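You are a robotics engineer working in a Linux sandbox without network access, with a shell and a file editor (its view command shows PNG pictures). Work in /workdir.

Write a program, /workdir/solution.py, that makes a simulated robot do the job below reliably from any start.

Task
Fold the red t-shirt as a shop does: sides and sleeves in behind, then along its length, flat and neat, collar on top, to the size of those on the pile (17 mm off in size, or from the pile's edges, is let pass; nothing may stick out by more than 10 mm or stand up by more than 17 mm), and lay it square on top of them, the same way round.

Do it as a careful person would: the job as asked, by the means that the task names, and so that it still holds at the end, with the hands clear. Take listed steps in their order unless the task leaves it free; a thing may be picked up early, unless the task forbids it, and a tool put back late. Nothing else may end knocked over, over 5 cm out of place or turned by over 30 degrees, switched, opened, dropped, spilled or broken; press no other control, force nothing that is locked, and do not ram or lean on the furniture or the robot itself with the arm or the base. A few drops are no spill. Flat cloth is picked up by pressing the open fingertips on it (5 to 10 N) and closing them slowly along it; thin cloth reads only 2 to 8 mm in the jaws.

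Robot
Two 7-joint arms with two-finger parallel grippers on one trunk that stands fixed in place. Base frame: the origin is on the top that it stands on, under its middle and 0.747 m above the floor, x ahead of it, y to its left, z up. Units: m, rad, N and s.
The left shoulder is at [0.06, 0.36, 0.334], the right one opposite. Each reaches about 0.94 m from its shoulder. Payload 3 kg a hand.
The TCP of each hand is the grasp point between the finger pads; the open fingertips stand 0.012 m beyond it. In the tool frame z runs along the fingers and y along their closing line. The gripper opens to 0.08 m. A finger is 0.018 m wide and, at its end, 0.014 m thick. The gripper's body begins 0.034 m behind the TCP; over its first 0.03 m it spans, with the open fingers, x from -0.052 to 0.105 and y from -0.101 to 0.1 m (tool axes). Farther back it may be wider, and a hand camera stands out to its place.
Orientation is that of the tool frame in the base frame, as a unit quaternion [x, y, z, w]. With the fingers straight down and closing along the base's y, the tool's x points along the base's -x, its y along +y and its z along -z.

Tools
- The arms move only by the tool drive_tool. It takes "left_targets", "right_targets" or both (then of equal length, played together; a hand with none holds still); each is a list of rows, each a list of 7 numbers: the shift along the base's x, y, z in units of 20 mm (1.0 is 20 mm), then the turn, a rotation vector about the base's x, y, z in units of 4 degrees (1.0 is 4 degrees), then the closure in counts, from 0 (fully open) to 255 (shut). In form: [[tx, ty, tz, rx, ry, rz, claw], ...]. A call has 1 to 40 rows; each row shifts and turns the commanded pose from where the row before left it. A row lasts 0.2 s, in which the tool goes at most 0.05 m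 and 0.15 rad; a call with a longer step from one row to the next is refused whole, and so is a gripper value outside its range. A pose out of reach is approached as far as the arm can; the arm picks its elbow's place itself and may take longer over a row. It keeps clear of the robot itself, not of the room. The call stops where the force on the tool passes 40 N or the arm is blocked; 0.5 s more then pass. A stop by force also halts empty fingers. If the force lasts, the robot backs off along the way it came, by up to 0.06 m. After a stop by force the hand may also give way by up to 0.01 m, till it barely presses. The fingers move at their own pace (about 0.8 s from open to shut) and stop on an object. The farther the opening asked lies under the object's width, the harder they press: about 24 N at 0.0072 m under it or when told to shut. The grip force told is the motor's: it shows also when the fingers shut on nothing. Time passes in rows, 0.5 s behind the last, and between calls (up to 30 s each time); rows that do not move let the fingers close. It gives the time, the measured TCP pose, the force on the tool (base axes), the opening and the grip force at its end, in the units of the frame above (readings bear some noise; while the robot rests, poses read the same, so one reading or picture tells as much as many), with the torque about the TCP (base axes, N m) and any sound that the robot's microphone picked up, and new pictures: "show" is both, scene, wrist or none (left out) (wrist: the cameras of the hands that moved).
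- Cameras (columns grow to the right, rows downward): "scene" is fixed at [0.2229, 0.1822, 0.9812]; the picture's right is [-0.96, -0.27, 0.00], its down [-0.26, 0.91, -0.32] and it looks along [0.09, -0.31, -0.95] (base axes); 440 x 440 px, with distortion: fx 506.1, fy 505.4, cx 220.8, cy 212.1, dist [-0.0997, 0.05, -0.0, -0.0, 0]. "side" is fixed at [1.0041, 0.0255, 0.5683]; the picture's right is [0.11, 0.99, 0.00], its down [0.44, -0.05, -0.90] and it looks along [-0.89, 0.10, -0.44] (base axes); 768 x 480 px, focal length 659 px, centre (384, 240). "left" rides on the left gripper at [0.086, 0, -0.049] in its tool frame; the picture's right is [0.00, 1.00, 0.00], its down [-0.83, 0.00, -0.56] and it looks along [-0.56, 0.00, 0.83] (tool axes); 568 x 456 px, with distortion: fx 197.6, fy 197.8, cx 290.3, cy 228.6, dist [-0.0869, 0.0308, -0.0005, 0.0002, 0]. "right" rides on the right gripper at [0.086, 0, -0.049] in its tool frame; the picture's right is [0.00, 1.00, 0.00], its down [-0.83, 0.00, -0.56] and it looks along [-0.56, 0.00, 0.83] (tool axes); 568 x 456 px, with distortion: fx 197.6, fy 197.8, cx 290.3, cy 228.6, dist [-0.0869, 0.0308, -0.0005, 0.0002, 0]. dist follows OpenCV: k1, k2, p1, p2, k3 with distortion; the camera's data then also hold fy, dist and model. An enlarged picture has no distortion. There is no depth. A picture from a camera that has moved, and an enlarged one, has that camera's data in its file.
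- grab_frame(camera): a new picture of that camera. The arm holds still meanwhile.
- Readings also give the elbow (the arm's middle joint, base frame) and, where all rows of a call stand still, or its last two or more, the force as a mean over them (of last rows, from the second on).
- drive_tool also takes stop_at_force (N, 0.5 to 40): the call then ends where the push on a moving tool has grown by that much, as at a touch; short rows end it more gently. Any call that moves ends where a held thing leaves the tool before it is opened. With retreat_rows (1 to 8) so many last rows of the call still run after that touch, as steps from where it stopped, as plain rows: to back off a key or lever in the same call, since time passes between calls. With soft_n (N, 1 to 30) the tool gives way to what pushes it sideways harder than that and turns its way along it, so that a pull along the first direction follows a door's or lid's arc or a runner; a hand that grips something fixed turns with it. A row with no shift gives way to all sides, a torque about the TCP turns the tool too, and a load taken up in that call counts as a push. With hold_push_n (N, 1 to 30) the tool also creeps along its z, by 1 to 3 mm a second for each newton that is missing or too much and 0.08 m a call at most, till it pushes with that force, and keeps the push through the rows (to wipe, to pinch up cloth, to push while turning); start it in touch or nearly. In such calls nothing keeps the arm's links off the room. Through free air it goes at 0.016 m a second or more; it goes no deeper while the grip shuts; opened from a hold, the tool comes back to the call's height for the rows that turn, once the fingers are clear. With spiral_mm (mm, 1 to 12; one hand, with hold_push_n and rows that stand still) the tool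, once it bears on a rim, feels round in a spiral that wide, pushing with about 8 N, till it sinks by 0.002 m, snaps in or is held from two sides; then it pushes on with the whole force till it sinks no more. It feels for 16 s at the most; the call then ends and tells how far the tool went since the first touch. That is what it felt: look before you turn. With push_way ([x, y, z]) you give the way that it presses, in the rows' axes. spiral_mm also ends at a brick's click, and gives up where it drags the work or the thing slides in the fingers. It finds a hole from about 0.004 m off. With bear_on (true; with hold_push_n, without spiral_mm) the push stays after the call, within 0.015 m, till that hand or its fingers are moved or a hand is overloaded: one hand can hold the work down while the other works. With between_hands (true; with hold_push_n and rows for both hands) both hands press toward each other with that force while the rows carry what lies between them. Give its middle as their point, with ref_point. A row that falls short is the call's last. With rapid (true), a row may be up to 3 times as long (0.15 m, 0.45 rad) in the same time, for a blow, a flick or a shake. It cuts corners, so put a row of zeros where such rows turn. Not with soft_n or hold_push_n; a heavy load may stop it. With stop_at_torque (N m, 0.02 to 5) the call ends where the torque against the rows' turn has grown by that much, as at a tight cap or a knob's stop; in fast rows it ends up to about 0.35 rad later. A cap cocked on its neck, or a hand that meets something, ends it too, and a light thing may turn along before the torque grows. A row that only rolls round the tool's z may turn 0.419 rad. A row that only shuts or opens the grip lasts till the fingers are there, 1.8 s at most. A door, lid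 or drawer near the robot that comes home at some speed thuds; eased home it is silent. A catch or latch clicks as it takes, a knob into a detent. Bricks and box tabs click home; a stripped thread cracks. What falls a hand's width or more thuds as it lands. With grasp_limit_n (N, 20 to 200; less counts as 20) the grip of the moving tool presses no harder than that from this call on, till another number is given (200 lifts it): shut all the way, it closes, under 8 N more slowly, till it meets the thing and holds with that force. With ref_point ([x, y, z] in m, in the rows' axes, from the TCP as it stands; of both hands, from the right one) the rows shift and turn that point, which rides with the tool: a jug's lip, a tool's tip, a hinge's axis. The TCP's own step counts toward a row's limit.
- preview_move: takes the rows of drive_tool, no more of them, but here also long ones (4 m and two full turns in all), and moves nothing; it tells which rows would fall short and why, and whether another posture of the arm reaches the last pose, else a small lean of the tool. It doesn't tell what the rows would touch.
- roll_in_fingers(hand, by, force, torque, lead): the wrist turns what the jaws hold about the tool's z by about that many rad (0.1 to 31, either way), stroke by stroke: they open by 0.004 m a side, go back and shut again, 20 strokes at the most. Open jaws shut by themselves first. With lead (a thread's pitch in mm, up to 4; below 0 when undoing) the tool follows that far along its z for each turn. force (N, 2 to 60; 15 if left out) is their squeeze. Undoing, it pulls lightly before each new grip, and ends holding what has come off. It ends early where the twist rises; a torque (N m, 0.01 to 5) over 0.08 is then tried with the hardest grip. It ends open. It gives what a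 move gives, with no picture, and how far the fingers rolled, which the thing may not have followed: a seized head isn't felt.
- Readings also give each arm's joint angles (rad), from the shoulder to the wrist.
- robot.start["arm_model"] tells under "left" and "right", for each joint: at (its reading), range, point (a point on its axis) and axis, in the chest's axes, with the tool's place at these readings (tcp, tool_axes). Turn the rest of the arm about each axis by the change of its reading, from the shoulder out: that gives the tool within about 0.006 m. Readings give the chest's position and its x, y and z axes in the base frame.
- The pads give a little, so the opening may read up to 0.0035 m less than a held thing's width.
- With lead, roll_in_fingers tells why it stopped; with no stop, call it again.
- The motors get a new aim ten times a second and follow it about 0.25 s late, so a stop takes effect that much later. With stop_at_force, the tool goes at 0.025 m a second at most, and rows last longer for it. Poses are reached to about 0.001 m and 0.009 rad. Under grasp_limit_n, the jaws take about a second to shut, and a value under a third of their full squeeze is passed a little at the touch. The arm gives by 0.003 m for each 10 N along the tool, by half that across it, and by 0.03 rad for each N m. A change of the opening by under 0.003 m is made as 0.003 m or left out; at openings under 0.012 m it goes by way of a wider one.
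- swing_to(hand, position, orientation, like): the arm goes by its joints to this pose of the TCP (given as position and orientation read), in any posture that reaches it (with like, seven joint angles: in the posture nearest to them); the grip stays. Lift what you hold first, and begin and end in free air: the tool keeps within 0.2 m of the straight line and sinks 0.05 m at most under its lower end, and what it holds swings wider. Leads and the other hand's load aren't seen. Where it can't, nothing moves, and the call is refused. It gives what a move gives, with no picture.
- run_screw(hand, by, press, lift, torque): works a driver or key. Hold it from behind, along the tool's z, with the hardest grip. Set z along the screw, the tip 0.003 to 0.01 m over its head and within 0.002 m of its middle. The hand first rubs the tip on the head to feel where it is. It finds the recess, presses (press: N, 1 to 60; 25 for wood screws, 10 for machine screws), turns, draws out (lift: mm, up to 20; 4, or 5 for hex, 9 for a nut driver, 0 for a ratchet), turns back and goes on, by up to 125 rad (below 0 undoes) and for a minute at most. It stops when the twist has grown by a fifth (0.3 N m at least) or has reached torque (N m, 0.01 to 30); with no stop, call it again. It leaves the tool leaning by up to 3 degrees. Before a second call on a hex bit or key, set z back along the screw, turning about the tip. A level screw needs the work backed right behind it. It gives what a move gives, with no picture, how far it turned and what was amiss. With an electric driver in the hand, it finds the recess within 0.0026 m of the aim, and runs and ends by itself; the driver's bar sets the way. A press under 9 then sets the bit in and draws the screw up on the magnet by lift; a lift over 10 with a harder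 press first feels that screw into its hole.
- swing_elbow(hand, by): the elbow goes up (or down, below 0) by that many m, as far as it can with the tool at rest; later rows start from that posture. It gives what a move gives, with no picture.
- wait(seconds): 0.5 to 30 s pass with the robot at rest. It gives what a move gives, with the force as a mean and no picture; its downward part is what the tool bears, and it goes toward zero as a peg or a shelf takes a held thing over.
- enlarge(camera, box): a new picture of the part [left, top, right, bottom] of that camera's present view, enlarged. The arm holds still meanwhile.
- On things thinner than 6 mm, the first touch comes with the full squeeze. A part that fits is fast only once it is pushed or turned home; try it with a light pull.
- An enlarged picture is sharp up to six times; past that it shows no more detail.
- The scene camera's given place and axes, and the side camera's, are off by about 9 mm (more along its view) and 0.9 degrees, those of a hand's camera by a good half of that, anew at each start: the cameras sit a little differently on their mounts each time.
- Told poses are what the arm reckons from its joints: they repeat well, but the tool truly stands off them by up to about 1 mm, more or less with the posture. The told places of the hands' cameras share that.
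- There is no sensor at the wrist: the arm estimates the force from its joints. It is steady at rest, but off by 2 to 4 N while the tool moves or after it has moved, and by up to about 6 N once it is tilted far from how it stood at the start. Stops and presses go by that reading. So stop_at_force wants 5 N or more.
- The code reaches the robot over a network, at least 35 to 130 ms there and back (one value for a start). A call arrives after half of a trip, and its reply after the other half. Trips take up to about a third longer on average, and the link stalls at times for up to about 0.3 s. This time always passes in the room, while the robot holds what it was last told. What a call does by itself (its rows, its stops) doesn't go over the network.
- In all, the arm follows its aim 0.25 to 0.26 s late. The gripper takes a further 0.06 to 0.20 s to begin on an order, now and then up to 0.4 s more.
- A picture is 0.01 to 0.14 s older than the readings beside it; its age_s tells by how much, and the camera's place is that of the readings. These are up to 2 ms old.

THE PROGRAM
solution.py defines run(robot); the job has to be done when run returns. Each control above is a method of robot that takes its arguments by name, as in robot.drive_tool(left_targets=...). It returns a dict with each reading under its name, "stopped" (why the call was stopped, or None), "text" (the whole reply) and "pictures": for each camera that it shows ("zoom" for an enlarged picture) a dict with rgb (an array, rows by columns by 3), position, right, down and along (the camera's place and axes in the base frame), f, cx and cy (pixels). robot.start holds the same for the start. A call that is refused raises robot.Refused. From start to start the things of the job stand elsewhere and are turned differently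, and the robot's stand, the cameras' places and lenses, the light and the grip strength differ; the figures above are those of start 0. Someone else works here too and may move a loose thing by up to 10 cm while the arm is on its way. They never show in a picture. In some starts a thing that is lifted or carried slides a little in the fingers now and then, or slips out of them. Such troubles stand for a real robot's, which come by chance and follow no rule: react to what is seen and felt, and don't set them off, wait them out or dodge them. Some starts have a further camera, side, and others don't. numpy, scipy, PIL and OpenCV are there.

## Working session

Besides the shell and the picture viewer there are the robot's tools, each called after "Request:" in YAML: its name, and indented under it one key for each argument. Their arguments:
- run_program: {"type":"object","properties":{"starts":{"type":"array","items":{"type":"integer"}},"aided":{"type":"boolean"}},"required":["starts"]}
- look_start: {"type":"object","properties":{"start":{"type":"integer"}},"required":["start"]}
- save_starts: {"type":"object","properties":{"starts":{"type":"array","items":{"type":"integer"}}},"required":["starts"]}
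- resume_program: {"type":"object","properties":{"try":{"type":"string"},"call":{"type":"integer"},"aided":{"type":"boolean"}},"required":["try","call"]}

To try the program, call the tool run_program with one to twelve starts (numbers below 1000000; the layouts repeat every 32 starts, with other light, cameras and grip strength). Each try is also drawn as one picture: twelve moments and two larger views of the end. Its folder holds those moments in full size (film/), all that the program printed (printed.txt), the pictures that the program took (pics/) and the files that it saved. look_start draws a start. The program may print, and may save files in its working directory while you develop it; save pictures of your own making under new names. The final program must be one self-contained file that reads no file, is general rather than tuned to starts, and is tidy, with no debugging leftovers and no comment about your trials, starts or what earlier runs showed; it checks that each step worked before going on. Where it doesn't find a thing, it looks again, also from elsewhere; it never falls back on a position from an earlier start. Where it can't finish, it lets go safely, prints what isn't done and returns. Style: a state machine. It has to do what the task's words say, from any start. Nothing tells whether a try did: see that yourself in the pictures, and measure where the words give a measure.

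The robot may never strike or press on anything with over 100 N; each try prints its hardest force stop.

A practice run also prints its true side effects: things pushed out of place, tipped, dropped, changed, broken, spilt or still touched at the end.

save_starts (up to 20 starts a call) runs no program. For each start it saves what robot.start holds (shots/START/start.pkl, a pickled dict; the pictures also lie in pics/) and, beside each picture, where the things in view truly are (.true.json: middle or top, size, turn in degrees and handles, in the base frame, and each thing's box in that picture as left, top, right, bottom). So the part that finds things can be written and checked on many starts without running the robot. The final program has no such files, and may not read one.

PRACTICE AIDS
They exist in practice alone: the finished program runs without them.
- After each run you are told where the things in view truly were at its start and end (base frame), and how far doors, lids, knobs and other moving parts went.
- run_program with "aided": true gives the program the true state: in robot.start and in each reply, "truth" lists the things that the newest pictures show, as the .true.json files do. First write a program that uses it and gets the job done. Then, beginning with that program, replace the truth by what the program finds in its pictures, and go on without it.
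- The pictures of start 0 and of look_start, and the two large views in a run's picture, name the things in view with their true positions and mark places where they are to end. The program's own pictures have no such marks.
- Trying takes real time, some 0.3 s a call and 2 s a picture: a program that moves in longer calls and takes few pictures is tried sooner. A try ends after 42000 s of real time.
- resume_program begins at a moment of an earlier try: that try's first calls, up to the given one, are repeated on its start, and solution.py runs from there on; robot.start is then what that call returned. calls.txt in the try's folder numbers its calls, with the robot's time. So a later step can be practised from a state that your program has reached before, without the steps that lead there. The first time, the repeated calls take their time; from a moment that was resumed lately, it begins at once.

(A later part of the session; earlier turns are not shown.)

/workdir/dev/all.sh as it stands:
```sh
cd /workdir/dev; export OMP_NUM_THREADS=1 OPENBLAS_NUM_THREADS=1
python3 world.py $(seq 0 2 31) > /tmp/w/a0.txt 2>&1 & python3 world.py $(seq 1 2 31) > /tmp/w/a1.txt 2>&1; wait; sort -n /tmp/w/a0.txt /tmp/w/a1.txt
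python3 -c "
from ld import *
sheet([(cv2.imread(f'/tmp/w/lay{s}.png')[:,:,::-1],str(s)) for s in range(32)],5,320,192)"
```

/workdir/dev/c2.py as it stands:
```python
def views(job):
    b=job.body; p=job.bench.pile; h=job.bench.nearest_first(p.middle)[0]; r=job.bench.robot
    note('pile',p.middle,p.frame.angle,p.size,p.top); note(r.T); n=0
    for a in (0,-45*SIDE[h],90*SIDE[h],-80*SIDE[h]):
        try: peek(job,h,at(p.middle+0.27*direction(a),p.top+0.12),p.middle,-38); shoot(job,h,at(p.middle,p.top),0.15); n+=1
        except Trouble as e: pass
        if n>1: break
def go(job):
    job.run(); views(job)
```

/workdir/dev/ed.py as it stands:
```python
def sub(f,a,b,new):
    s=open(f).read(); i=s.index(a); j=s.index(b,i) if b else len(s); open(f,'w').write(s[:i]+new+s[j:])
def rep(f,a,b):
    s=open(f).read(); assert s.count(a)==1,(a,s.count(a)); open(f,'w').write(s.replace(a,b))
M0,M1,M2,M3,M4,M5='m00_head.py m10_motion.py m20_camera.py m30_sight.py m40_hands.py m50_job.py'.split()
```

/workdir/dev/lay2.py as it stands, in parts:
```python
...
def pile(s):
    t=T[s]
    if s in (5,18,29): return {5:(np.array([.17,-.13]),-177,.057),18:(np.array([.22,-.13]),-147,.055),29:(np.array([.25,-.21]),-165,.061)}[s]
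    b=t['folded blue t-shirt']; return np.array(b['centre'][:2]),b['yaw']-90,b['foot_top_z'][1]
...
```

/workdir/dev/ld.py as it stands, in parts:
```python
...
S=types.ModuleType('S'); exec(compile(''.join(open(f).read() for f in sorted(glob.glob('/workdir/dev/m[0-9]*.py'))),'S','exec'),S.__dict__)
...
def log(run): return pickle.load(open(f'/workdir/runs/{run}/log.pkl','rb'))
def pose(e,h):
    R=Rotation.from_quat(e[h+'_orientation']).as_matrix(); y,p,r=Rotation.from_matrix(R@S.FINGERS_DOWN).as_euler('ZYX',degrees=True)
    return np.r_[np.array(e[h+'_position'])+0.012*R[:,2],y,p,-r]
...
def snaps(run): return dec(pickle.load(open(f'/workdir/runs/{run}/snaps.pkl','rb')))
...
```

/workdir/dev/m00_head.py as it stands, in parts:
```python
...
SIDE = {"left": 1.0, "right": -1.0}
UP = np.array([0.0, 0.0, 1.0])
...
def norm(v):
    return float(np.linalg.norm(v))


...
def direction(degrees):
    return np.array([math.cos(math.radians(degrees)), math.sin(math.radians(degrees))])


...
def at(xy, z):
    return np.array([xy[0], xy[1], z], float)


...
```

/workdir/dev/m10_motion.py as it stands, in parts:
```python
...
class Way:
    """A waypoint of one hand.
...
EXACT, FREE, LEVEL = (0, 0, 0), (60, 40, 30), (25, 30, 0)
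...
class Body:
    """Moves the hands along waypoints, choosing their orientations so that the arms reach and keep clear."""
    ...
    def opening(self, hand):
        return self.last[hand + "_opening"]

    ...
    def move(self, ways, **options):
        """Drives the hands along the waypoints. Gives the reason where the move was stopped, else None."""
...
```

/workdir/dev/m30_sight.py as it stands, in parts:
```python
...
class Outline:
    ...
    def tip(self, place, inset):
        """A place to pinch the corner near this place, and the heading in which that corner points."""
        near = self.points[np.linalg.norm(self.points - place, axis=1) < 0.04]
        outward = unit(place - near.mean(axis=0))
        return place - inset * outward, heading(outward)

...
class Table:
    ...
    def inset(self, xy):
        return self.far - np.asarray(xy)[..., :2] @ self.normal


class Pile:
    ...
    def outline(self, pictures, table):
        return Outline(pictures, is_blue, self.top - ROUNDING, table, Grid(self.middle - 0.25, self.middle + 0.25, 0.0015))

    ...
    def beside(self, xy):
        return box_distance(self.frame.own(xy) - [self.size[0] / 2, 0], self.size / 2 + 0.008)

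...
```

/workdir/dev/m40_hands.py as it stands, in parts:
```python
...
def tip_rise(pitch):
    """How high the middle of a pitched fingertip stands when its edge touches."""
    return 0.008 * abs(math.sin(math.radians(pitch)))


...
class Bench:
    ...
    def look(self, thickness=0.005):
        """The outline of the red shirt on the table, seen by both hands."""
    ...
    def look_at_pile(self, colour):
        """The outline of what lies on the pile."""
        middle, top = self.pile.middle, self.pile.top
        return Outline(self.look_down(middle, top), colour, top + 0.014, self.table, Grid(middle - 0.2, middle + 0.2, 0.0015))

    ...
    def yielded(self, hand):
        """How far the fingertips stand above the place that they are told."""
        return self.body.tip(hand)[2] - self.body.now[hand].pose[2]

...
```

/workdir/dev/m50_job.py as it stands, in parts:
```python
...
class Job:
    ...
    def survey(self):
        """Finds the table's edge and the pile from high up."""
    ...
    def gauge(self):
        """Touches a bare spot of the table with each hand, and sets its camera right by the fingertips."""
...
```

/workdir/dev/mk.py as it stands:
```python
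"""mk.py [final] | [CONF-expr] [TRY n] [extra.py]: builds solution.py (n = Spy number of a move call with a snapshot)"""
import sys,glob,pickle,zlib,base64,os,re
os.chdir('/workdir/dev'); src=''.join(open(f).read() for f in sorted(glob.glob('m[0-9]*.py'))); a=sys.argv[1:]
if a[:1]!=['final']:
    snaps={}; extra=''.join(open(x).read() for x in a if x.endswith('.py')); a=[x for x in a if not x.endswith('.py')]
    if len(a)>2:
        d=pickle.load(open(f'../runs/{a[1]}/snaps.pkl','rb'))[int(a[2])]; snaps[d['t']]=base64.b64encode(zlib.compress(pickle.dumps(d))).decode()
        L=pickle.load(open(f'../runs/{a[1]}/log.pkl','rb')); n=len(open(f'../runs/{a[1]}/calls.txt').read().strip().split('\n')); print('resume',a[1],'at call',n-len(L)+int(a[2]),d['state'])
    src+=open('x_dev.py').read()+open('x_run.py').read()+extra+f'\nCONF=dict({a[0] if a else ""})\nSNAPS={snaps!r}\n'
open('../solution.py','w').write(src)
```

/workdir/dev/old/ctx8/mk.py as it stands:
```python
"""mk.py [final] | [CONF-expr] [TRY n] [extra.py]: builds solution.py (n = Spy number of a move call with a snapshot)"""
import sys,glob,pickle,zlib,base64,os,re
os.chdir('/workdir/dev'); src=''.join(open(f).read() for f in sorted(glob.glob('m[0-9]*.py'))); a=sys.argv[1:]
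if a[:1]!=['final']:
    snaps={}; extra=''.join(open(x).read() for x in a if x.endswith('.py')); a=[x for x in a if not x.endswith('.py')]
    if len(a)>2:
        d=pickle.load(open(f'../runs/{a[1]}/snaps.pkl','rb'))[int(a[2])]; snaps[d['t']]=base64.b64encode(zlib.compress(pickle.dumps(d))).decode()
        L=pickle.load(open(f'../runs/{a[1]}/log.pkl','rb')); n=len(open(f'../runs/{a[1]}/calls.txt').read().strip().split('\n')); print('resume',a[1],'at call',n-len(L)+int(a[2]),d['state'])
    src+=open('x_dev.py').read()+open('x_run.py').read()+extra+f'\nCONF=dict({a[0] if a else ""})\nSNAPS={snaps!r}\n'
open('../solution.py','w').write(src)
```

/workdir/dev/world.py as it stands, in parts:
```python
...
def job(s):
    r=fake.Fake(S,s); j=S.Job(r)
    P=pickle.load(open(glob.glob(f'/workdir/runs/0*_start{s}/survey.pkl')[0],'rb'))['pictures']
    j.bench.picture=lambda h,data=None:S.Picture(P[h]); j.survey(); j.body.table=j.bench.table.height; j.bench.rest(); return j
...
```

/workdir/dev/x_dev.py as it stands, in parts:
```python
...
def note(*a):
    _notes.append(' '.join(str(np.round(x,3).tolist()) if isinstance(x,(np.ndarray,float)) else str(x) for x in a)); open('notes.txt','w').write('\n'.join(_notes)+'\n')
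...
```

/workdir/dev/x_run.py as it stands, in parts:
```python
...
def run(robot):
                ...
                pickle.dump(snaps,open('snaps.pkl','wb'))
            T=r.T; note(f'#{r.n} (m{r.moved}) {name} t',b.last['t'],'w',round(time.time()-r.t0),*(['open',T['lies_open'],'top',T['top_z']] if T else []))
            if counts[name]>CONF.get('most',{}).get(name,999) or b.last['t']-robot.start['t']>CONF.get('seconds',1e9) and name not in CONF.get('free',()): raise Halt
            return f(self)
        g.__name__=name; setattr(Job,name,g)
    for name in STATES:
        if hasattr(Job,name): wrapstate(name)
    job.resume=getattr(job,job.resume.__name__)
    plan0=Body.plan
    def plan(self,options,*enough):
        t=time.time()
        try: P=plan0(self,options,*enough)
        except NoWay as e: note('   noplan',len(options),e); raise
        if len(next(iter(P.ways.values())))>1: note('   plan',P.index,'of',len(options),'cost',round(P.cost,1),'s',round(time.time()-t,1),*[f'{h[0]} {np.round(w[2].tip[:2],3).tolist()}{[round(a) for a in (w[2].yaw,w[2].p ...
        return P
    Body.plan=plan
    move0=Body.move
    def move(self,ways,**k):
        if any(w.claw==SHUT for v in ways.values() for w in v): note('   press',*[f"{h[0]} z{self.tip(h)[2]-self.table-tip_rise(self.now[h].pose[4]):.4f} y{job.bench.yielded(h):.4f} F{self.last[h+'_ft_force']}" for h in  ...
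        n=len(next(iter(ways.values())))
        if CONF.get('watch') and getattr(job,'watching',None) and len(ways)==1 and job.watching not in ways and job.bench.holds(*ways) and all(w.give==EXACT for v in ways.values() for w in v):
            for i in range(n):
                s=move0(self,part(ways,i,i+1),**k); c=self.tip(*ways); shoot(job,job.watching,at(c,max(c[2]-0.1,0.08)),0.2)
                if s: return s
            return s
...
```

```bash
cd /workdir/dev; python3 - <<'E'
from ed import *
sub('x_run.py','    plan0=Body.plan','    move0=Body.move','''    begin0=Body.begin
    def begin(self,P):
        if len(next(iter(P.ways.values())))>4: note('   plan',P.index,'cost',round(P.cost,1),*[f'{h[0]} {np.round(w[2].tip[:2],3).tolist()}{[round(a) for a in (w[2].yaw,w[2].pitch)]}->{np.round(w[-3].tip,3).tolist()}{[round(a) for a in (w[-3].yaw,w[-3].pitch,w[-3].roll)]}' for h,w in P.ways.items()])
        return begin0(self,P)
    Body.begin=begin
''')
sub('c2.py','def go(job)',None,'''def go(job):
    try: job.run()
    except Halt: note('HALT')
    if job.outline is not None and job.bench.pile.beside(job.outline.middle)<0.02 or 'back in' in job.undone: job.bench.look_at_pile(is_red); views(job)
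''')
E
cat > sm.sh <<'E'
# sm.sh RUN: one line of states for each try
for d in /workdir/runs/$1_start*; do echo "== $(basename $d): $(grep '^#\|^END\|HALT\|CRASH' $d/notes.txt | awk '/^#/{ if($3=="inspect") printf "(%s) ",$9; else if($3!~/survey|gauge|make_room|check_folds|measure_pile|finish/) printf "%s:%s ",$3,substr($2,3,length($2)-3); next}{printf "%s ",$0}' | sed 's/fold_//g;s/lay_by_//g;s/_out//g')"; grep '^PRINT\|^TEXT\|Error' $d/notes.txt | cut -c1-170 | uniq; done
E
python3 mk.py "go=go,most=dict(make_room=1,inspect=9,recover=4)" c2.py; (sh all.sh > /tmp/w/all.txt 2>&1 &)
```

```text
(no output)
```

Request:
run_program:
  starts: [64,65,68,69,80,76]
  aided: true

```text
start 64: the program ran to its end; ended at 411 s after 264 calls; force stops 0; side effects: red tee is still touched; picture: runs/051_start64/film.png
truly, at the start (base frame, m): red t-shirt middle [0.292, 0.045, 0.014], its own corners (two of the hem, then the upper outer ends) [[0.328, 0.087, -0.004], [0.291, 0.038, -0.006], [0.236, 0.087, -0.006], [0.38, -0.041, -0.006]], the middle of its top edge [0.265, -0.006, -0.005], 22% lying open; folded blue t-shirt middle [0.279, 0.497, 0.045], turned 71.0 degrees; folded yellow t-shirt middle [0.271, 0.503, 0.023], turned 72.0 degrees; folded green t-shirt middle [0.275, 0.494, 0.003], turned 70.0 degrees
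truly, at the end (base frame, m): red t-shirt middle [0.38, 0.067, 0.0], its own corners (two of the hem, then the upper outer ends) [[0.291, -0.131, 0.019], [0.254, -0.129, 0.007], [0.461, 0.138, 0.012], [0.382, 0.198, 0.009]], the middle of its top edge [0.463, 0.242, -0.005], 49% lying open; folded green t-shirt middle [0.275, 0.494, 0.003], turned 70.0 degrees; folded blue t-shirt middle [0.279, 0.497, 0.045], turned 71.0 degrees; folded yellow t-shirt middle [0.271, 0.503, 0.023], turned 72.0 degrees
fold_length: a pinch took no cloth
fold_length: a pinch took no cloth
fold_length: a pinch took no cloth
fold_length: a pinch took no cloth
fold_length: a pinch took no cloth

start 65: the program ran to its end; ended at 269 s after 173 calls; force stops 0; side effects: none; picture: runs/051_start65/film.png
truly, at the start (base frame, m): red t-shirt middle [0.221, 0.137, 0.02], its own corners (two of the hem, then the upper outer ends) [[0.274, 0.153, 0.001], [0.216, 0.132, 0.0], [0.197, 0.203, -0.001], [0.248, 0.017, -0.001]], the middle of its top edge [0.17, 0.109, 0.0], 22% lying open; folded blue t-shirt middle [0.216, 0.567, 0.05], turned 83.0 degrees; folded yellow t-shirt middle [0.206, 0.577, 0.029], turned 84.0 degrees; folded green t-shirt middle [0.212, 0.57, 0.008], turned 81.0 degrees
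truly, at the end (base frame, m): red t-shirt middle [0.354, -0.041, 0.012], its own corners (two of the hem, then the upper outer ends) [[0.33, -0.128, -0.001], [0.358, -0.304, 0.011], [0.405, -0.009, -0.001], [0.344, 0.144, 0.001]], the middle of its top edge [0.35, 0.126, 0.003], 40% lying open; folded blue t-shirt middle [0.216, 0.567, 0.05], turned 83.0 degrees; folded yellow t-shirt middle [0.206, 0.577, 0.029], turned 84.0 degrees; folded green t-shirt middle [0.212, 0.57, 0.008], turned 81.0 degrees

start 68: the program ran to its end; ended at 320 s after 166 calls; force stops 4, the hardest at 58 N; side effects: none; picture: runs/051_start68/film.png
truly, at the start (base frame, m): red t-shirt middle [0.212, -0.065, 0.018], its own corners (two of the hem, then the upper outer ends) [[0.169, -0.1, -0.001], [0.215, -0.058, -0.002], [0.259, -0.117, -0.002], [0.142, 0.036, -0.002]], the middle of its top edge [0.248, -0.02, -0.002], 22% lying open; folded blue t-shirt middle [0.342, -0.422, 0.048], turned -82.0 degrees; folded yellow t-shirt middle [0.353, -0.425, 0.027], turned -81.0 degrees; folded green t-shirt middle [0.347, -0.423, 0.007], turned -84.0 degrees
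truly, at the end (base frame, m): red t-shirt middle [0.332, 0.027, 0.002], its own corners (two of the hem, then the upper outer ends) [[0.134, -0.154, -0.002], [0.09, 0.1, -0.002], [0.386, 0.194, -0.002], [0.442, -0.102, -0.003]], the middle of its top edge [0.525, 0.062, -0.002], 88% lying open; folded blue t-shirt middle [0.342, -0.422, 0.048], turned -82.0 degrees; folded green t-shirt middle [0.347, -0.423, 0.007], turned -84.0 degrees; folded yellow t-shirt middle [0.353, -0.425, 0.027], turned -81.0 degrees
lay_by_hem: a move was stopped: stopped in row 5 (right hand): the force on the tool passed its limit at 46 N (the readings are from after the stop); the commanded pose is now the measured one
lay_by_hem: a move was stopped: stopped in row 2 (left hand): the force on the tool passed its limit at 58 N (the readings are from after the stop); the commanded pose is now the measured one
lay_by_hem: a move was stopped: stopped in row 1 (left hand): the force on the tool passed its limit at 49 N (the readings are from after the stop); the commanded pose is now the measured one

start 69: the program ran to its end; ended at 294 s after 188 calls; force stops 3, the hardest at 79 N; side effects: tee pile was pushed out of place; picture: runs/051_start69/film.png
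truly, at the start (base frame, m): red t-shirt middle [0.187, 0.141, 0.017], its own corners (two of the hem, then the upper outer ends) [[0.14, 0.112, -0.002], [0.19, 0.147, -0.003], [0.227, 0.084, -0.004], [0.129, 0.25, -0.003]], the middle of its top edge [0.228, 0.182, -0.003], 22% lying open
truly, at the end (base frame, m): red t-shirt middle [0.302, -0.022, 0.0], its own corners (two of the hem, then the upper outer ends) [[0.073, -0.143, -0.002], [0.094, 0.137, 0.002], [0.407, 0.138, -0.004], [0.364, -0.207, -0.004]], the middle of its top edge [0.498, -0.039, -0.003], 91% lying open; folded blue t-shirt middle [0.368, -0.443, 0.047], turned -75.0 degrees; folded yellow t-shirt middle [0.379, -0.444, 0.026], turned -74.0 degrees; folded green t-shirt middle [0.372, -0.438, 0.005], turned -77.0 degrees
lay_by_hem: a move was stopped: stopped in row 1 (right hand): the force on the tool passed its limit at 59 N (the readings are from after the stop); the commanded pose is now the measured one
lay_by_hem: a pinch took no cloth
lay_by_hem: a move was stopped: stopped in row 5 (right hand): the force on the tool passed its limit at 55 N (the readings are from after the stop); the commanded pose is now the measured one
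lay_by_hem: a move was stopped: stopped in row 1 (left hand): the force on the tool passed its limit at 79 N (the readings are from after the stop); the commanded pose is now the measured one

start 80: the program ran to its end; ended at 258 s after 176 calls; force stops 2, the hardest at 53 N; side effects: none; picture: runs/051_start80/film.png
truly, at the start (base frame, m): red t-shirt middle [0.221, 0.026, 0.013], its own corners (two of the hem, then the upper outer ends) [[0.27, 0.052, -0.006], [0.217, 0.02, -0.007], [0.184, 0.085, -0.008], [0.272, -0.086, -0.007]], the middle of its top edge [0.177, -0.012, -0.007], 22% lying open; folded blue t-shirt middle [0.31, 0.449, 0.043], turned 95.0 degrees; folded yellow t-shirt middle [0.298, 0.445, 0.022], turned 96.0 degrees; folded green t-shirt middle [0.304, 0.44, 0.001], turned 93.0 degrees
truly, at the end (base frame, m): red t-shirt middle [0.417, -0.005, 0.002], its own corners (two of the hem, then the upper outer ends) [[0.432, 0.254, -0.007], [0.459, 0.051, -0.007], [0.457, -0.256, 0.0], [0.277, 0.106, -0.006]], the middle of its top edge [0.371, -0.138, -0.007], 48% lying open; folded blue t-shirt middle [0.31, 0.449, 0.043], turned 95.0 degrees; folded yellow t-shirt middle [0.298, 0.445, 0.022], turned 96.0 degrees; folded green t-shirt middle [0.304, 0.44, 0.001], turned 93.0 degrees
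spread: a move was stopped: stopped in row 4 (right hand): the force on the tool passed its limit at 47 N (the readings are from after the stop); the commanded pose is now the measured one
spread: a move was stopped: stopped in row 3 (left hand): the force on the tool passed its limit at 53 N (the readings are from after the stop); the commanded pose is now the measured one

start 76: the program ran to its end; ended at 230 s after 107 calls; force stops 1, the hardest at 48 N; side effects: none; picture: runs/051_start76/film.png
truly, at the start (base frame, m): red t-shirt middle [0.248, -0.149, 0.014], its own corners (two of the hem, then the upper outer ends) [[0.195, -0.164, -0.005], [0.253, -0.144, -0.007], [0.271, -0.215, -0.007], [0.223, -0.028, -0.007]], the middle of its top edge [0.299, -0.121, -0.006], 22% lying open; folded blue t-shirt middle [0.381, -0.523, 0.044], turned -107.0 degrees; folded yellow t-shirt middle [0.387, -0.525, 0.023], turned -106.0 degrees; folded green t-shirt middle [0.382, -0.518, 0.002], turned -108.0 degrees
truly, at the end (base frame, m): red t-shirt middle [0.311, 0.043, -0.003], its own corners (two of the hem, then the upper outer ends) [[0.131, -0.168, 0.005], [0.049, 0.131, -0.002], [0.342, 0.248, -0.007], [0.428, -0.072, -0.007]], the middle of its top edge [0.503, 0.095, -0.006], 92% lying open
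draw_out: a move was stopped: stopped in row 5 (right hand): the force on the tool passed its limit at 48 N (the readings are from after the stop); the commanded pose is now the measured one
lay_by_hem: not enough room for the left arm near [0.06 0.12 0.08]
lay_by_hem: not enough room for the left arm near [0.06 0.12 0.08]
lay_by_hem: not enough room for the left arm near [0.06 0.12 0.08]
lay_by_hem: not enough room for the left arm near [0.06 0.12 0.08]
```

```bash
cd /workdir/dev; sh sm.sh 051 | grep -v PRINT; sed 's/fold_//g;s/lay_by_//g;s/_pile//g;s/_out//g' /tmp/w/all.txt | grep '!!!' | cut -c1-230; python3 ov.py 7 051_start68 051_start69 051_start76:1,2,3,4,5 2>&1 | tail -3
```

```text
== 051_start64: (0.22) draw:22 (0.44) spread:38 (0.42) draw:56 (0.41) spread:73 (0.48) spread:91 (0.59) hem:108 (0.93) hem:123 (0.96) side:137 side:153 length:170 slide:170 length:186 recover:198 length:202 recover:215 length:219 recover:232 length:236 recover:248 length:252 recover:264 HALT END t 411.4 w 2378 
== 051_start65: (0.22) draw:22 (0.44) spread:38 (0.51) draw:56 (0.46) spread:73 (0.34) draw:90 (0.37) spread:107 (0.41) draw:125 (0.37) spread:141 (0.42) draw:157 (0.4) HALT END t 269.0 w 1763 
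== 051_start68: (0.22) draw:22 gather:22 (0.22) draw:40 (0.35) spread:56 (0.72) spread:74 (0.71) hem:93 recover:105 (0.7) hem:109 (0.92) hem:123 recover:134 (0.92) hem:138 recover:149 (0.92) hem:153 (0.88) HALT END t 319.8 w 1893 
== 051_start69: (0.22) draw:46 gather:46 (0.22) draw:63 (0.42) spread:80 (0.74) spread:96 (0.69) hem:114 recover:126 (0.69) hem:130 recover:141 (0.68) hem:145 recover:156 (0.69) hem:160 (0.91) hem:174 recover:185 (0.91) HALT END t 293.9 w 1558 
== 051_start76: (0.22) draw:22 recover:36 (0.22) draw:39 (0.46) spread:56 (0.7) hem:73 (0.92) hem:88 recover:88 (0.92) hem:93 recover:93 (0.92) hem:98 recover:98 (0.92) hem:103 recover:103 HALT END t 229.5 w 914 
== 051_start80: (0.22) draw:22 (0.47) spread:38 (0.56) spread:55 (0.33) draw:73 (0.36) spread:90 (0.48) draw:108 (0.36) spread:125 recover:139 (0.36) spread:143 recover:157 (0.36) spread:161 (0.48) HALT END t 258.5 w 1827 
4 draw gather 0 draw 1 spread 9 hem 6 side 6 6 side 32 32 length x 21 slide 1 1 length 21 21 78/5s 12 slide 8 8 12 fetch [0.08, 0.12] 0 12 carry 12 pat return 1 !!! the pile has not come all the way shift
6 0 room[0.34, 0.46] draw 5/3s spread 3 hem 7 side 13 13 side 4 4 length 24 slide 1 1 length 24 24 36/5s carry 36/5s pat return 1 !!! the pile has not come all the way shift
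11 draw 1 spread 22/4s hem 29/13s side x x x x x x x x x x x x !!! there is no move to choose from plan_fold plan plan
14 draw 1 spread 44/3s hem 68/11s side x x x x x x x x x x x x !!! there is no move to choose from plan_fold plan plan
15 draw 2 spread 26/4s hem 13/4s side x x x x x x x x x x x x !!! there is no move to choose from plan_fold plan plan
17 draw 4 spread 34/4s hem x !!! not enough room for the right arm near [ 0.09 -0.11  0.08] plan plan plan foresee rows
28 0 room[0.43, 0.43] draw 2 spread 3 hem 4 side 4 4 side 25 25 length 15 slide 2 2 length 15 15 22 carry 22 pat return 1 !!! the pile has not come all the way shift
```

View /workdir/v/a.png

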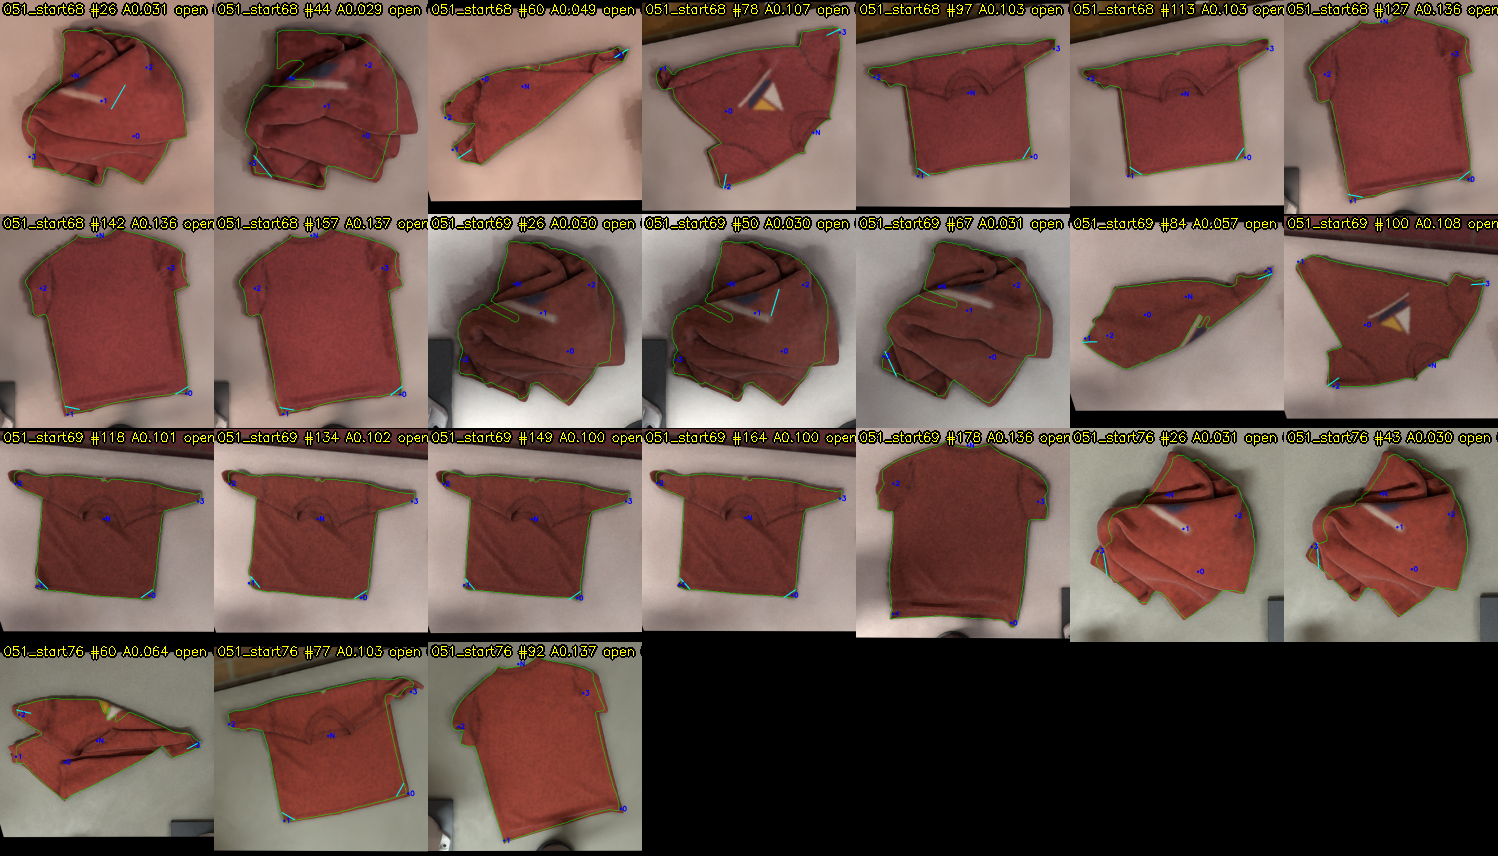

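```bash
cd /workdir/dev; cat > st.py <<'E'
"""st.py run...: force stops with the calls before"""
from ld import *
for run in sys.argv[1:]:
    L=log(run); sn=snaps(run); z=sn[max(sn)]['bench']['table'].height
    for i,e in enumerate(L):
        if e.get('stopped') and 'limit' in e['stopped']:
            h='left' if 'left hand' in e['stopped'] else 'right'; print(run,e['n'],e['stopped'][8:75])
            for x in L[i-2:i+1]:
                if h+'_orientation' in x:
                    P=pose(x,h); r=x['kw'].get(h+'_targets') or []
                    print('   ',x['n'],x['call'][:5],np.round(P[:2],3),f'z{P[2]-z:.4f}',np.round(P[3:]).astype(int),'F',x[h+'_ft_force'],'o',x[h+'_opening'],'q',np.round(x[h+'_joint angles'],1).tolist() if x is e else '',[(round(k[2]*20,1),k[6]) for k in r][:7])
E
python3 st.py 051_start68 051_start69 051_start76 051_start80
```

```text
051_start68 13 in row 10 (left hand): the force on the tool passed its limit at 40
    13 drive [0.4 0.1] z0.0003 [-37   0   0] F [1.7, -0.7, -0.2] o 0.08 q [0.6, 0.4, 0.0, 2.6, -0.1, 0.1, 0.1] [(-1.9, 0), (-1.9, 0), (-1.9, 0), (-1.9, 0), (-1.9, 0), (-1.9, 0), (-1.9, 0)]
051_start68 105 in row 5 (right hand): the force on the tool passed its limit at 46
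    103 drive [ 0.337 -0.135] z0.0034 [59 10  0] F [0.7, -0.1, 3.2] o 0.03 q  [(-2.5, 159)]
    104 drive [ 0.338 -0.135] z0.0029 [59 10  0] F [-1.8, -1.0, 8.6] o 0.0302 q  [(-2.5, 159)]
    105 drive [ 0.338 -0.135] z0.0033 [59 10  0] F [0.6, 0.3, 2.3] o 0.0044 q [0.6, 0.3, 0.1, 2.7, -0.3, 0.3, -0.1] [(0.6, 159), (0.0, 178), (0.0, 197), (0.0, 216), (0.0, 255), (11.0, 255)]
051_start68 134 in row 2 (left hand): the force on the tool passed its limit at 58 
    132 drive [0.088 0.122] z0.0074 [-11  37   0] F [3.0, -0.6, -0.6] o 0.0296 q  [(-2.5, 159)]
    133 drive [0.089 0.122] z0.0063 [-11  37   0] F [4.0, -0.8, 21.6] o 0.0296 q  [(-2.5, 159)]
    134 drive [0.09  0.121] z0.0081 [-11  36   0] F [2.7, -0.3, 1.1] o 0.0244 q [0.7, 0.3, 0.4, 2.9, 0.8, 0.5, 0.2] [(-0.3, 158), (0.0, 177), (0.0, 196), (0.0, 215), (0.0, 255), (11.0, 255)]
051_start68 149 in row 1 (left hand): the force on the tool passed its limit at 49 
    147 drive [0.092 0.119] z0.0070 [-12  35   0] F [0.4, -1.6, 2.6] o 0.0296 q  [(-2.5, 159)]
    148 drive [0.093 0.118] z0.0065 [-12  35   0] F [4.0, 0.4, 25.7] o 0.0296 q  [(-2.5, 159)]
    149 drive [0.094 0.118] z0.0086 [-12  35   0] F [3.0, -1.9, 0.6] o 0.0296 q [0.8, 0.3, 0.4, 2.8, 0.8, 0.5, 0.2] [(0.7, 161), (0.0, 180), (0.0, 199), (0.0, 255), (11.0, 255)]
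051_start69 126 in row 1 (right hand): the force on the tool passed its limit at 59
    124 drive [ 0.295 -0.117] z0.0039 [35 14  0] F [2.1, -0.2, 1.2] o 0.0299 q  [(-2.5, 159)]
    125 drive [ 0.295 -0.116] z0.0034 [35 14  0] F [1.7, -0.7, 4.1] o 0.03 q  [(-2.5, 159)]
    126 drive [ 0.295 -0.117] z0.0046 [35 14  0] F [0.4, -0.7, 0.1] o 0.03 q [0.6, 0.3, 0.2, 2.7, -0.1, 0.3, 0.2] [(0.9, 159), (0.0, 178), (0.0, 198), (0.0, 255), (11.0, 255)]
051_start69 156 in row 5 (right hand): the force on the tool passed its limit at 55
    154 drive [ 0.29  -0.117] z0.0040 [35 13  0] F [0.5, 0.7, -0.9] o 0.0305 q  [(-2.5, 159)]
    155 drive [ 0.29  -0.117] z0.0033 [35 13  0] F [-0.5, -0.3, 3.5] o 0.0305 q  [(-2.5, 159)]
    156 drive [ 0.29  -0.116] z0.0034 [35 13  0] F [-0.3, -0.6, 2.5] o 0.0046 q [0.6, 0.3, 0.1, 2.7, -0.0, 0.3, 0.2] [(-0.7, 158), (0.0, 177), (0.0, 196), (0.0, 215), (0.0, 255), (11.0, 255)]
051_start69 185 in row 1 (left hand): the force on the tool passed its limit at 79 
    183 drive [0.095 0.131] z0.0077 [-14  34   0] F [-3.7, -1.4, 0.0] o 0.0306 q  [(-2.5, 159)]
    184 drive [0.095 0.131] z0.0063 [-14  34   0] F [-3.7, -2.0, 1.7] o 0.0306 q  [(-2.5, 159)]
    185 drive [0.097 0.13 ] z0.0073 [-14  34   0] F [-3.2, -1.5, 1.4] o 0.0206 q [0.6, 0.3, 0.5, 2.9, 0.7, 0.5, 0.2] [(-2.5, 159)]
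051_start76 36 in row 5 (right hand): the force on the tool passed its limit at 48
    34 drive [ 0.21  -0.038] z0.0041 [99 10  0] F [-1.3, 2.9, 1.8] o 0.0316 q  [(-2.5, 153)]
    35 drive [ 0.21  -0.037] z0.0028 [99 10  0] F [-2.7, 1.2, 5.1] o 0.0313 q  [(-2.5, 153)]
    36 drive [ 0.209 -0.037] z0.0035 [99 10  0] F [-1.9, 1.8, 0.2] o 0.004 q [1.0, 0.4, 0.1, 2.7, -0.5, 0.3, -0.1] [(-0.7, 155), (0.0, 174), (0.0, 193), (0.0, 213), (0.0, 255), (11.0, 255)]
051_start80 139 in row 4 (right hand): the force on the tool passed its limit at 47
    137 drive [ 0.37  -0.294] z0.0048 [22 16  0] F [-0.4, 0.5, -0.2] o 0.036 q  [(-2.5, 140)]
    138 drive [ 0.371 -0.294] z0.0042 [22 16  0] F [-1.0, -0.6, 7.0] o 0.0357 q  [(-2.5, 140)]
    139 drive [ 0.371 -0.294] z0.0042 [22 16 -1] F [-0.5, 1.6, 4.2] o 0.0143 q [0.3, 0.3, -0.1, 2.7, -0.0, 0.4, -0.1] [(0.5, 140), (0.0, 159), (0.0, 178), (0.0, 198), (0.0, 255), (11.0, 255)]
051_start80 157 in row 3 (left hand): the force on the tool passed its limit at 53 
    155 drive [0.33  0.179] z0.0037 [-3 10  0] F [-1.1, -0.3, 3.6] o 0.0364 q  [(-2.5, 140)]
    156 drive [0.33  0.179] z0.0026 [-3 10  0] F [-5.9, 1.3, 24.8] o 0.0364 q  [(-2.5, 140)]
    157 drive [0.33 0.18] z0.0040 [-3 10  1] F [1.3, 0.4, 2.4] o 0.0248 q [0.6, 0.3, 0.1, 2.8, 0.4, 0.2, 0.1] [(0.3, 139), (0.0, 158), (0.0, 177), (0.0, 196), (0.0, 215), (0.0, 255), (11.0, 255)]
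```

```bash
cd /workdir/dev; cat > pr.py <<'E'
"""pr.py glob...: every pinch press"""
from ld import *
rows=[]
for d in [d for a in sys.argv[1:] for d in sorted(glob.glob(f'../runs/{a}'))]:
    run=d.split('/')[-1]
    try: L=log(run); sn=snaps(run); z=sn[max(sn)]['bench']['table'].height
    except Exception: continue
    for i,e in enumerate(L):
        for h in S.HANDS:
            r=e['kw'].get(h+'_targets')
            if r and r[-1][6]==255 and r[0][6]<255 and i>2 and h+'_orientation' in L[i-1]:
                x=L[i-1]; P=pose(x,h); st=sn[max([k for k in sn if k<=e['n']],default=min(sn))]['state']; q=x[h+'_joint angles']
                s=e.get('stopped') or ''
                rows.append((round(S.norm(P[:2]-[.06,.36*S.SIDE[h]]),2),f"{run[:3]}/{run[9:]}{h[0]} p{P[4]:.0f} q4 {q[3]:.1f} q6 {q[5]:.1f} z{1000*(P[2]-z-S.tip_rise(P[4])):.1f} F{x[h+'_ft_force'][2]:.0f} o{1000*e[h+'_opening']:.1f}"+(' STOP'+s.split(' at ')[1][:3] if 'limit' in s and h in s else '')))
rows.sort(); n=(len(rows)+2)//3
for i in range(n): print(*[f'{r[0]:.2f} {r[1]:50s}' for r in rows[i::n]])
E
python3 pr.py '051*'; grep -l hold_push ../runs/*/calls.txt | head -20 | tr '\n' ' '; python3 - <<'E'
from ld import *
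L=log('051_start69')
for e in L[183:185]: print(e['text'][:900]); print()
E
```

```text
0.22 051/68r p31 q4 2.9 q6 0.5 z2.0 F6 o2.5             0.33 051/69l p13 q4 2.7 q6 0.3 z2.8 F6 o29.9            0.41 051/64l p5 q4 2.6 q6 0.2 z4.1 F7 o4.1             
0.22 051/68r p32 q4 2.9 q6 0.5 z2.1 F7 o29.8            0.33 051/69r p13 q4 2.7 q6 0.3 z1.5 F4 o4.6 STOP55      0.41 051/65l p6 q4 2.6 q6 0.3 z4.1 F6 o3.4             
0.23 051/68r p30 q4 2.9 q6 0.5 z1.7 F2 o24.8            0.33 051/69r p14 q4 2.7 q6 0.3 z1.5 F11 o3.6            0.41 051/80l p6 q4 2.6 q6 0.3 z1.7 F2 o3.2             
0.24 051/64r p30 q4 2.8 q6 0.5 z3.8 F2 o4.3             0.33 051/80l p10 q4 2.8 q6 0.2 z1.2 F25 o24.8 STOP53    0.41 051/80r p-1 q4 2.6 q6 0.1 z2.5 F4 o3.2            
0.24 051/68l p35 q4 2.8 q6 0.5 z1.9 F26 o29.6 STOP49    0.33 051/80l p18 q4 2.7 q6 0.4 z2.3 F3 o3.5             0.42 051/65r p2 q4 2.6 q6 0.1 z3.1 F5 o3.7             
0.24 051/68l p37 q4 2.9 q6 0.5 z1.5 F22 o24.4 STOP58    0.33 051/80r p1 q4 2.9 q6 -0.1 z2.3 F3 o3.8             0.42 051/65r p2 q4 2.6 q6 0.2 z2.4 F5 o3.8             
0.25 051/64l p30 q4 2.8 q6 0.5 z2.4 F8 o2.1             0.34 051/69l p1 q4 2.8 q6 -0.0 z2.2 F4 o2.9             0.43 051/65r p1 q4 2.6 q6 0.2 z2.1 F9 o2.2             
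0.25 051/68l p35 q4 2.8 q6 0.6 z2.5 F4 o2.1             0.34 051/69l p11 q4 2.7 q6 0.3 z2.9 F4 o4.0             0.43 051/65r p2 q4 2.5 q6 0.2 z3.3 F4 o3.5             
0.29 051/76r p19 q4 2.8 q6 0.4 z2.2 F7 o2.8             0.34 051/69r p13 q4 2.7 q6 0.3 z2.0 F5 o3.5             0.45 051/64l p1 q4 2.5 q6 0.2 z2.0 F6 o2.7             
0.30 051/65r p18 q4 2.8 q6 0.4 z3.4 F5 o3.7             0.34 051/69r p14 q4 2.7 q6 0.3 z1.6 F4 o30.0 STOP59     0.45 051/64r p1 q4 2.5 q6 0.2 z1.9 F6 o2.1             
0.31 051/64r p17 q4 2.7 q6 0.4 z2.0 F8 o3.9             0.34 051/76l p13 q4 2.7 q6 0.3 z2.6 F3 o1.9             0.45 051/76l p1 q4 2.5 q6 0.2 z4.7 F2 o3.4             
0.31 051/64r p17 q4 2.8 q6 0.4 z2.5 F1 o2.9             0.35 051/64l p-0 q4 2.8 q6 -0.0 z4.8 F6 o3.4            0.46 051/64r p0 q4 2.5 q6 0.2 z3.8 F6 o2.7             
0.31 051/65r p17 q4 2.8 q6 0.4 z2.6 F4 o3.2             0.35 051/64l p-1 q4 2.8 q6 -0.1 z4.3 F6 o2.9            0.46 051/64r p1 q4 2.5 q6 0.2 z2.0 F5 o4.1             
0.31 051/65r p17 q4 2.8 q6 0.4 z2.8 F3 o2.7             0.35 051/64l p-1 q4 2.8 q6 -0.1 z4.5 F6 o2.9            0.46 051/64r p2 q4 2.4 q6 0.2 z4.1 F4 o2.9             
0.31 051/65r p17 q4 2.8 q6 0.4 z4.3 F6 o4.3             0.35 051/64l p-2 q4 2.8 q6 -0.1 z4.5 F4 o1.8            0.46 051/69r p2 q4 2.5 q6 0.3 z3.5 F1 o3.8             
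0.31 051/80r p17 q4 2.7 q6 0.4 z2.2 F5 o4.2             0.35 051/64l p-2 q4 2.8 q6 -0.1 z4.7 F4 o2.2            0.48 051/68r p-0 q4 2.4 q6 0.2 z3.9 F5 o3.4            
0.31 051/80r p17 q4 2.7 q6 0.4 z2.5 F1 o3.5             0.35 051/64r p10 q4 2.7 q6 0.3 z2.6 F2 o3.6             0.49 051/68r p2 q4 2.4 q6 0.3 z4.6 F2 o3.4             
0.32 051/64l p15 q4 2.7 q6 0.3 z2.4 F5 o2.9             0.35 051/68l p12 q4 2.7 q6 0.3 z1.8 F7 o3.8             0.50 051/69r p-0 q4 2.3 q6 0.3 z22.5 F3 o7.6           
0.32 051/65l p15 q4 2.8 q6 0.3 z4.0 F7 o4.6             0.35 051/80l p2 q4 2.8 q6 -0.0 z3.4 F6 o3.5             0.51 051/69r p-16 q4 2.5 q6 -0.2 z2.0 F4 o4.0          
0.32 051/68l p16 q4 2.7 q6 0.4 z2.2 F7 o2.1             0.36 051/64l p1 q4 2.8 q6 0.0 z2.1 F9 o3.4              0.52 051/64l p-2 q4 2.3 q6 0.3 z1.8 F8 o3.4            
0.32 051/68l p16 q4 2.7 q6 0.4 z2.9 F2 o2.7             0.36 051/68l p-1 q4 2.8 q6 0.0 z4.4 F7 o4.6             0.52 051/64r p-4 q4 2.3 q6 0.3 z2.0 F4 o2.1            
0.32 051/68r p14 q4 2.8 q6 0.4 z20.8 F5 o7.8            0.36 051/68r p10 q4 2.7 q6 0.3 z1.5 F9 o4.4 STOP46      0.52 051/69r p1 q4 2.3 q6 0.3 z1.6 F5 o3.5             
0.32 051/80l p11 q4 2.8 q6 0.2 z1.6 F12 o17.5           0.36 051/68r p10 q4 2.7 q6 0.3 z1.9 F5 o4.4             0.63 051/68r p-17 q4 2.1 q6 0.1 z1.5 F5 o3.2           
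0.32 051/80l p14 q4 2.7 q6 0.3 z1.9 F6 o3.5             0.36 051/76r p10 q4 2.7 q6 0.3 z0.8 F4 o4.0             0.69 051/64r p33 q4 1.1 q6 1.2 z3.9 F2 o0.0            
0.32 051/80r p16 q4 2.7 q6 0.4 z2.0 F7 o14.3 STOP47     0.36 051/76r p10 q4 2.7 q6 0.3 z1.3 F5 o4.0 STOP48      0.69 051/80r p-0 q4 1.6 q6 0.7 z2.2 F4 o4.6            
0.32 051/80r p16 q4 2.7 q6 0.4 z2.2 F1 o24.1            0.36 051/76r p9 q4 2.7 q6 0.2 z2.5 F10 o4.0             0.70 051/64r p34 q4 1.0 q6 1.3 z2.9 F6 o0.0            
0.32 051/80r p16 q4 2.7 q6 0.4 z2.5 F8 o3.5             0.36 051/80r p1 q4 2.7 q6 0.0 z3.3 F2 o2.1              0.71 051/64r p35 q4 0.9 q6 1.3 z2.9 F5 o0.0            
0.33 051/69l p12 q4 2.7 q6 0.3 z2.3 F7 o0.0             0.37 051/65l p8 q4 2.7 q6 0.2 z2.9 F9 o3.0              0.71 051/65r p-2 q4 1.4 q6 0.8 z2.3 F8 o1.9            
0.33 051/69l p13 q4 2.7 q6 0.3 z2.3 F11 o2.5            0.39 051/64l p7 q4 2.6 q6 0.2 z3.6 F4 o3.8              0.72 051/64r p33 q4 1.0 q6 1.2 z4.6 F4 o0.0            
0.33 051/69l p13 q4 2.7 q6 0.3 z2.3 F7 o3.6             0.39 051/65l p6 q4 2.6 q6 0.2 z2.1 F7 o4.2              0.72 051/64r p33 q4 1.1 q6 1.1 z3.5 F3 o0.0            
t: 287.6
left_position: [0.1012, 0.1291, 0.0124]
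left_orientation: [0.115, 0.95, 0.036, -0.288]
left_ft_force: [-3.7, -2.0, 1.7]
left_ft_torque: [0.18, -0.23, -0.08]
left_opening: 0.0306
left_gripper_force: 0.0
left_joint angles: [0.634, 0.311, 0.524, 2.885, 0.728, 0.469, 0.194]
left_elbow: [0.1681, 0.229, 0.6131]
right_position: [0.0824, -0.1346, 0.0121]
right_orientation: [-0.093, 0.945, -0.031, -0.311]
right_ft_force: [1.0, 0.0, 3.2]
right_ft_torque: [0.05, 0.21, 0.24]
right_opening: 0.0305
right_gripper_force: 0.1
right_joint angles: [0.806, 0.298, 0.412, 2.887, 0.929, 0.527, 0.094]
right_elbow: [0.151, -0.218, 0.6143]
left joints allow a turn about the tool's z of: [5.061, -1.92]
right joints allow a turn about the tool's z of: [2.094, -5.236]
chest position: [-0.0, -0.0001, 0.3339]
chest axes: [[1.0, 0.0, 0.0001], [0.0, 1.0, 0.0], [-0.0001, 0.0, 1.0]]
stops so far: 2, the hardest a

t: 288.8
left_position: [0.1031, 0.1284, 0.0134]
left_orientation: [0.114, 0.95, 0.036, -0.289]
left_ft_force: [-3.2, -1.5, 1.4]
left_ft_torque: [0.25, -0.27, -0.06]
left_opening: 0.0206
left_gripper_force: 0.0
left_joint angles: [0.63, 0.307, 0.52, 2.883, 0.724, 0.476, 0.194]
left_elbow: [0.168, 0.2301, 0.614]
right_position: [0.0825, -0.1346, 0.0124]
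right_orientation: [-0.093, 0.945, -0.031, -0.311]
right_ft_force: [1.3, 0.8, 0.0]
right_ft_torque: [-0.02, 0.18, 0.16]
right_opening: 0.0305
right_gripper_force: 0.0
right_joint angles: [0.805, 0.297, 0.412, 2.889, 0.927, 0.527, 0.094]
right_elbow: [0.1501, -0.2181, 0.614]
left joints allow a turn about the tool's z of: [5.061, -1.92]
chest position: [0.0001, -0.0002, 0.3339]
chest axes: [[1.0, 0.0, -0.0002], [0.0, 1.0, 0.0002], [0.0002, -0.0002, 1.0]]
stops so far: 3, the hardest at 79 N
stopped in row 1 (left hand): the force on the too
```

```bash
cd /workdir/dev; cat > c10.py <<'E'
def go(job):
    job.survey(); job.gauge(); B=job.bench; b=job.body; z=B.table.height
    cloth=B.look(0.02).points[::40]
    h='left' if B.table.far>0.58 else 'right'
    for r,pitch in ((0.33,14),(0.33,0),(0.25,32)):
        spots=[(a,b.arms[h].foot+r*direction(a)) for a in range(-60,61,10)]
        a,spot=max(spots,key=lambda s:min(np.linalg.norm(cloth-s[1],axis=1).min(),B.table.inset(s[1])+.06,B.pile.beside(s[1]),0.17-abs(s[0])/3000))
        B.go({h:Way(at(spot,z+0.09),a,pitch,give=EXACT)})
        f=z+tip_rise(pitch)
        b.move({h:[Way(at(spot,f+0.02),claw=160),Way(at(spot,f+0.009),speed=0.04),Way(at(spot,f+0.006),speed=0.013)]})
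        y0=B.yielded(h); seq=[]
        while B.yielded(h)-y0<0.0007 and len(seq)<12:
            s=b.move({h:[Way(b.now[h].pose[:3]-0.001*UP)]}); seq.append(f"{1000*(b.tip(h)[2]-f):.1f}/{1000*(B.yielded(h)-y0):.1f}/{b.last[h+'_ft_force'][2]:.0f}"+('S' if s else ''))
        zc=b.tip(h)[2]; note('r',r,'p',pitch,'y0',round(1000*y0,1),*seq)
        for pre in (0.0004,0.001,0.002):
            out=[]
            for claws in ([160]*6,[179,198,217,255],[160]*4):
                s=b.move({h:[Way(at(spot,zc-y0-pre),claw=c,speed=0.005) for c in claws]}); out.append(f"{1000*(b.tip(h)[2]-f):.1f}/F{b.last[h+'_ft_force'][2]:.0f}/o{1000*b.opening(h):.0f}"+('S' if s else ''))
            note('    pre',str(pre),*out)
        b.move({h:[Way(at(spot,z+0.13))]})
E
python3 mk.py "go=go" c10.py; python3 - <<'E'
from ld import *
for run in ('051_start69','051_start64'):
  L=log(run); z=snaps(run); z=z[max(z)]['bench']['table'].height; n=0
  for h in S.HANDS:
    seq=[]
    for i,e in enumerate(L):
        r=e['kw'].get(h+'_targets')
        if r and len(r)==1 and abs(r[0][2]*20+2.5)<.01:
            if not seq: x=L[i-1]; P=pose(x,h); seq.append(f"p{P[4]:.0f}: {1000*(P[2]-z-S.tip_rise(P[4])):.1f}/{x[h+'_ft_force'][2]:.0f}")
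            P=pose(e,h); seq.append(f"{1000*(P[2]-z-S.tip_rise(P[4])):.1f}/{e[h+'_ft_force'][2]:.0f}")
        elif r and seq: n+=1; n%2 and print(*seq[:1],*seq[1:][-5:]); seq=[]
E
```

```text
p12: 11.9/1 9.7/1 7.2/1 5.0/1 2.9/4
p13: 6.5/3 3.9/3 2.8/7
p13: 5.7/3 3.3/3 2.3/7
p34: 5.9/-0 3.3/0 1.9/2 2.9/1
p-0: 34.0/-0 32.0/-0 29.1/1 27.0/2 24.7/2 22.5/3
p2: 12.2/-2 10.0/-2 7.3/-2 5.0/-1 3.5/1
p14: 6.2/-1 4.2/-2 2.0/1 1.6/4
p13: 5.2/-1 2.2/-1 1.5/4
p36: 4.9/-2 3.0/-1 1.6/3
p5: 12.2/0 10.0/0 7.1/1 4.9/3 4.1/7
p1: 11.8/1 9.7/2 6.8/1 4.2/1 2.8/2 2.1/9
p30: 6.2/-0 3.9/1 2.4/8
p-2: 6.6/-0 3.7/0 2.2/3 1.8/8
p-2: 10.6/1 7.9/1 5.3/1 4.5/4
p-0: 9.7/0 7.9/0 5.7/2 4.9/4
p-1: 9.9/2 7.8/1 5.5/2 4.3/6
p17: 12.2/-0 9.8/-1 6.9/1 4.4/2 2.5/3 2.0/8
p17: 12.5/1 9.8/-0 7.7/-2 4.5/1 2.6/0 2.5/1
p10: 6.2/-0 4.1/-0 2.6/2
p-4: 5.5/0 3.5/-0 2.0/4
p5: 15.7/0 13.6/-0 10.3/1 8.2/-0 5.6/0 4.9/4
p34: 9.7/2 7.8/1 5.0/1 3.3/2 2.9/6
p33: 10.1/0 6.9/1 4.7/1 3.5/3
```

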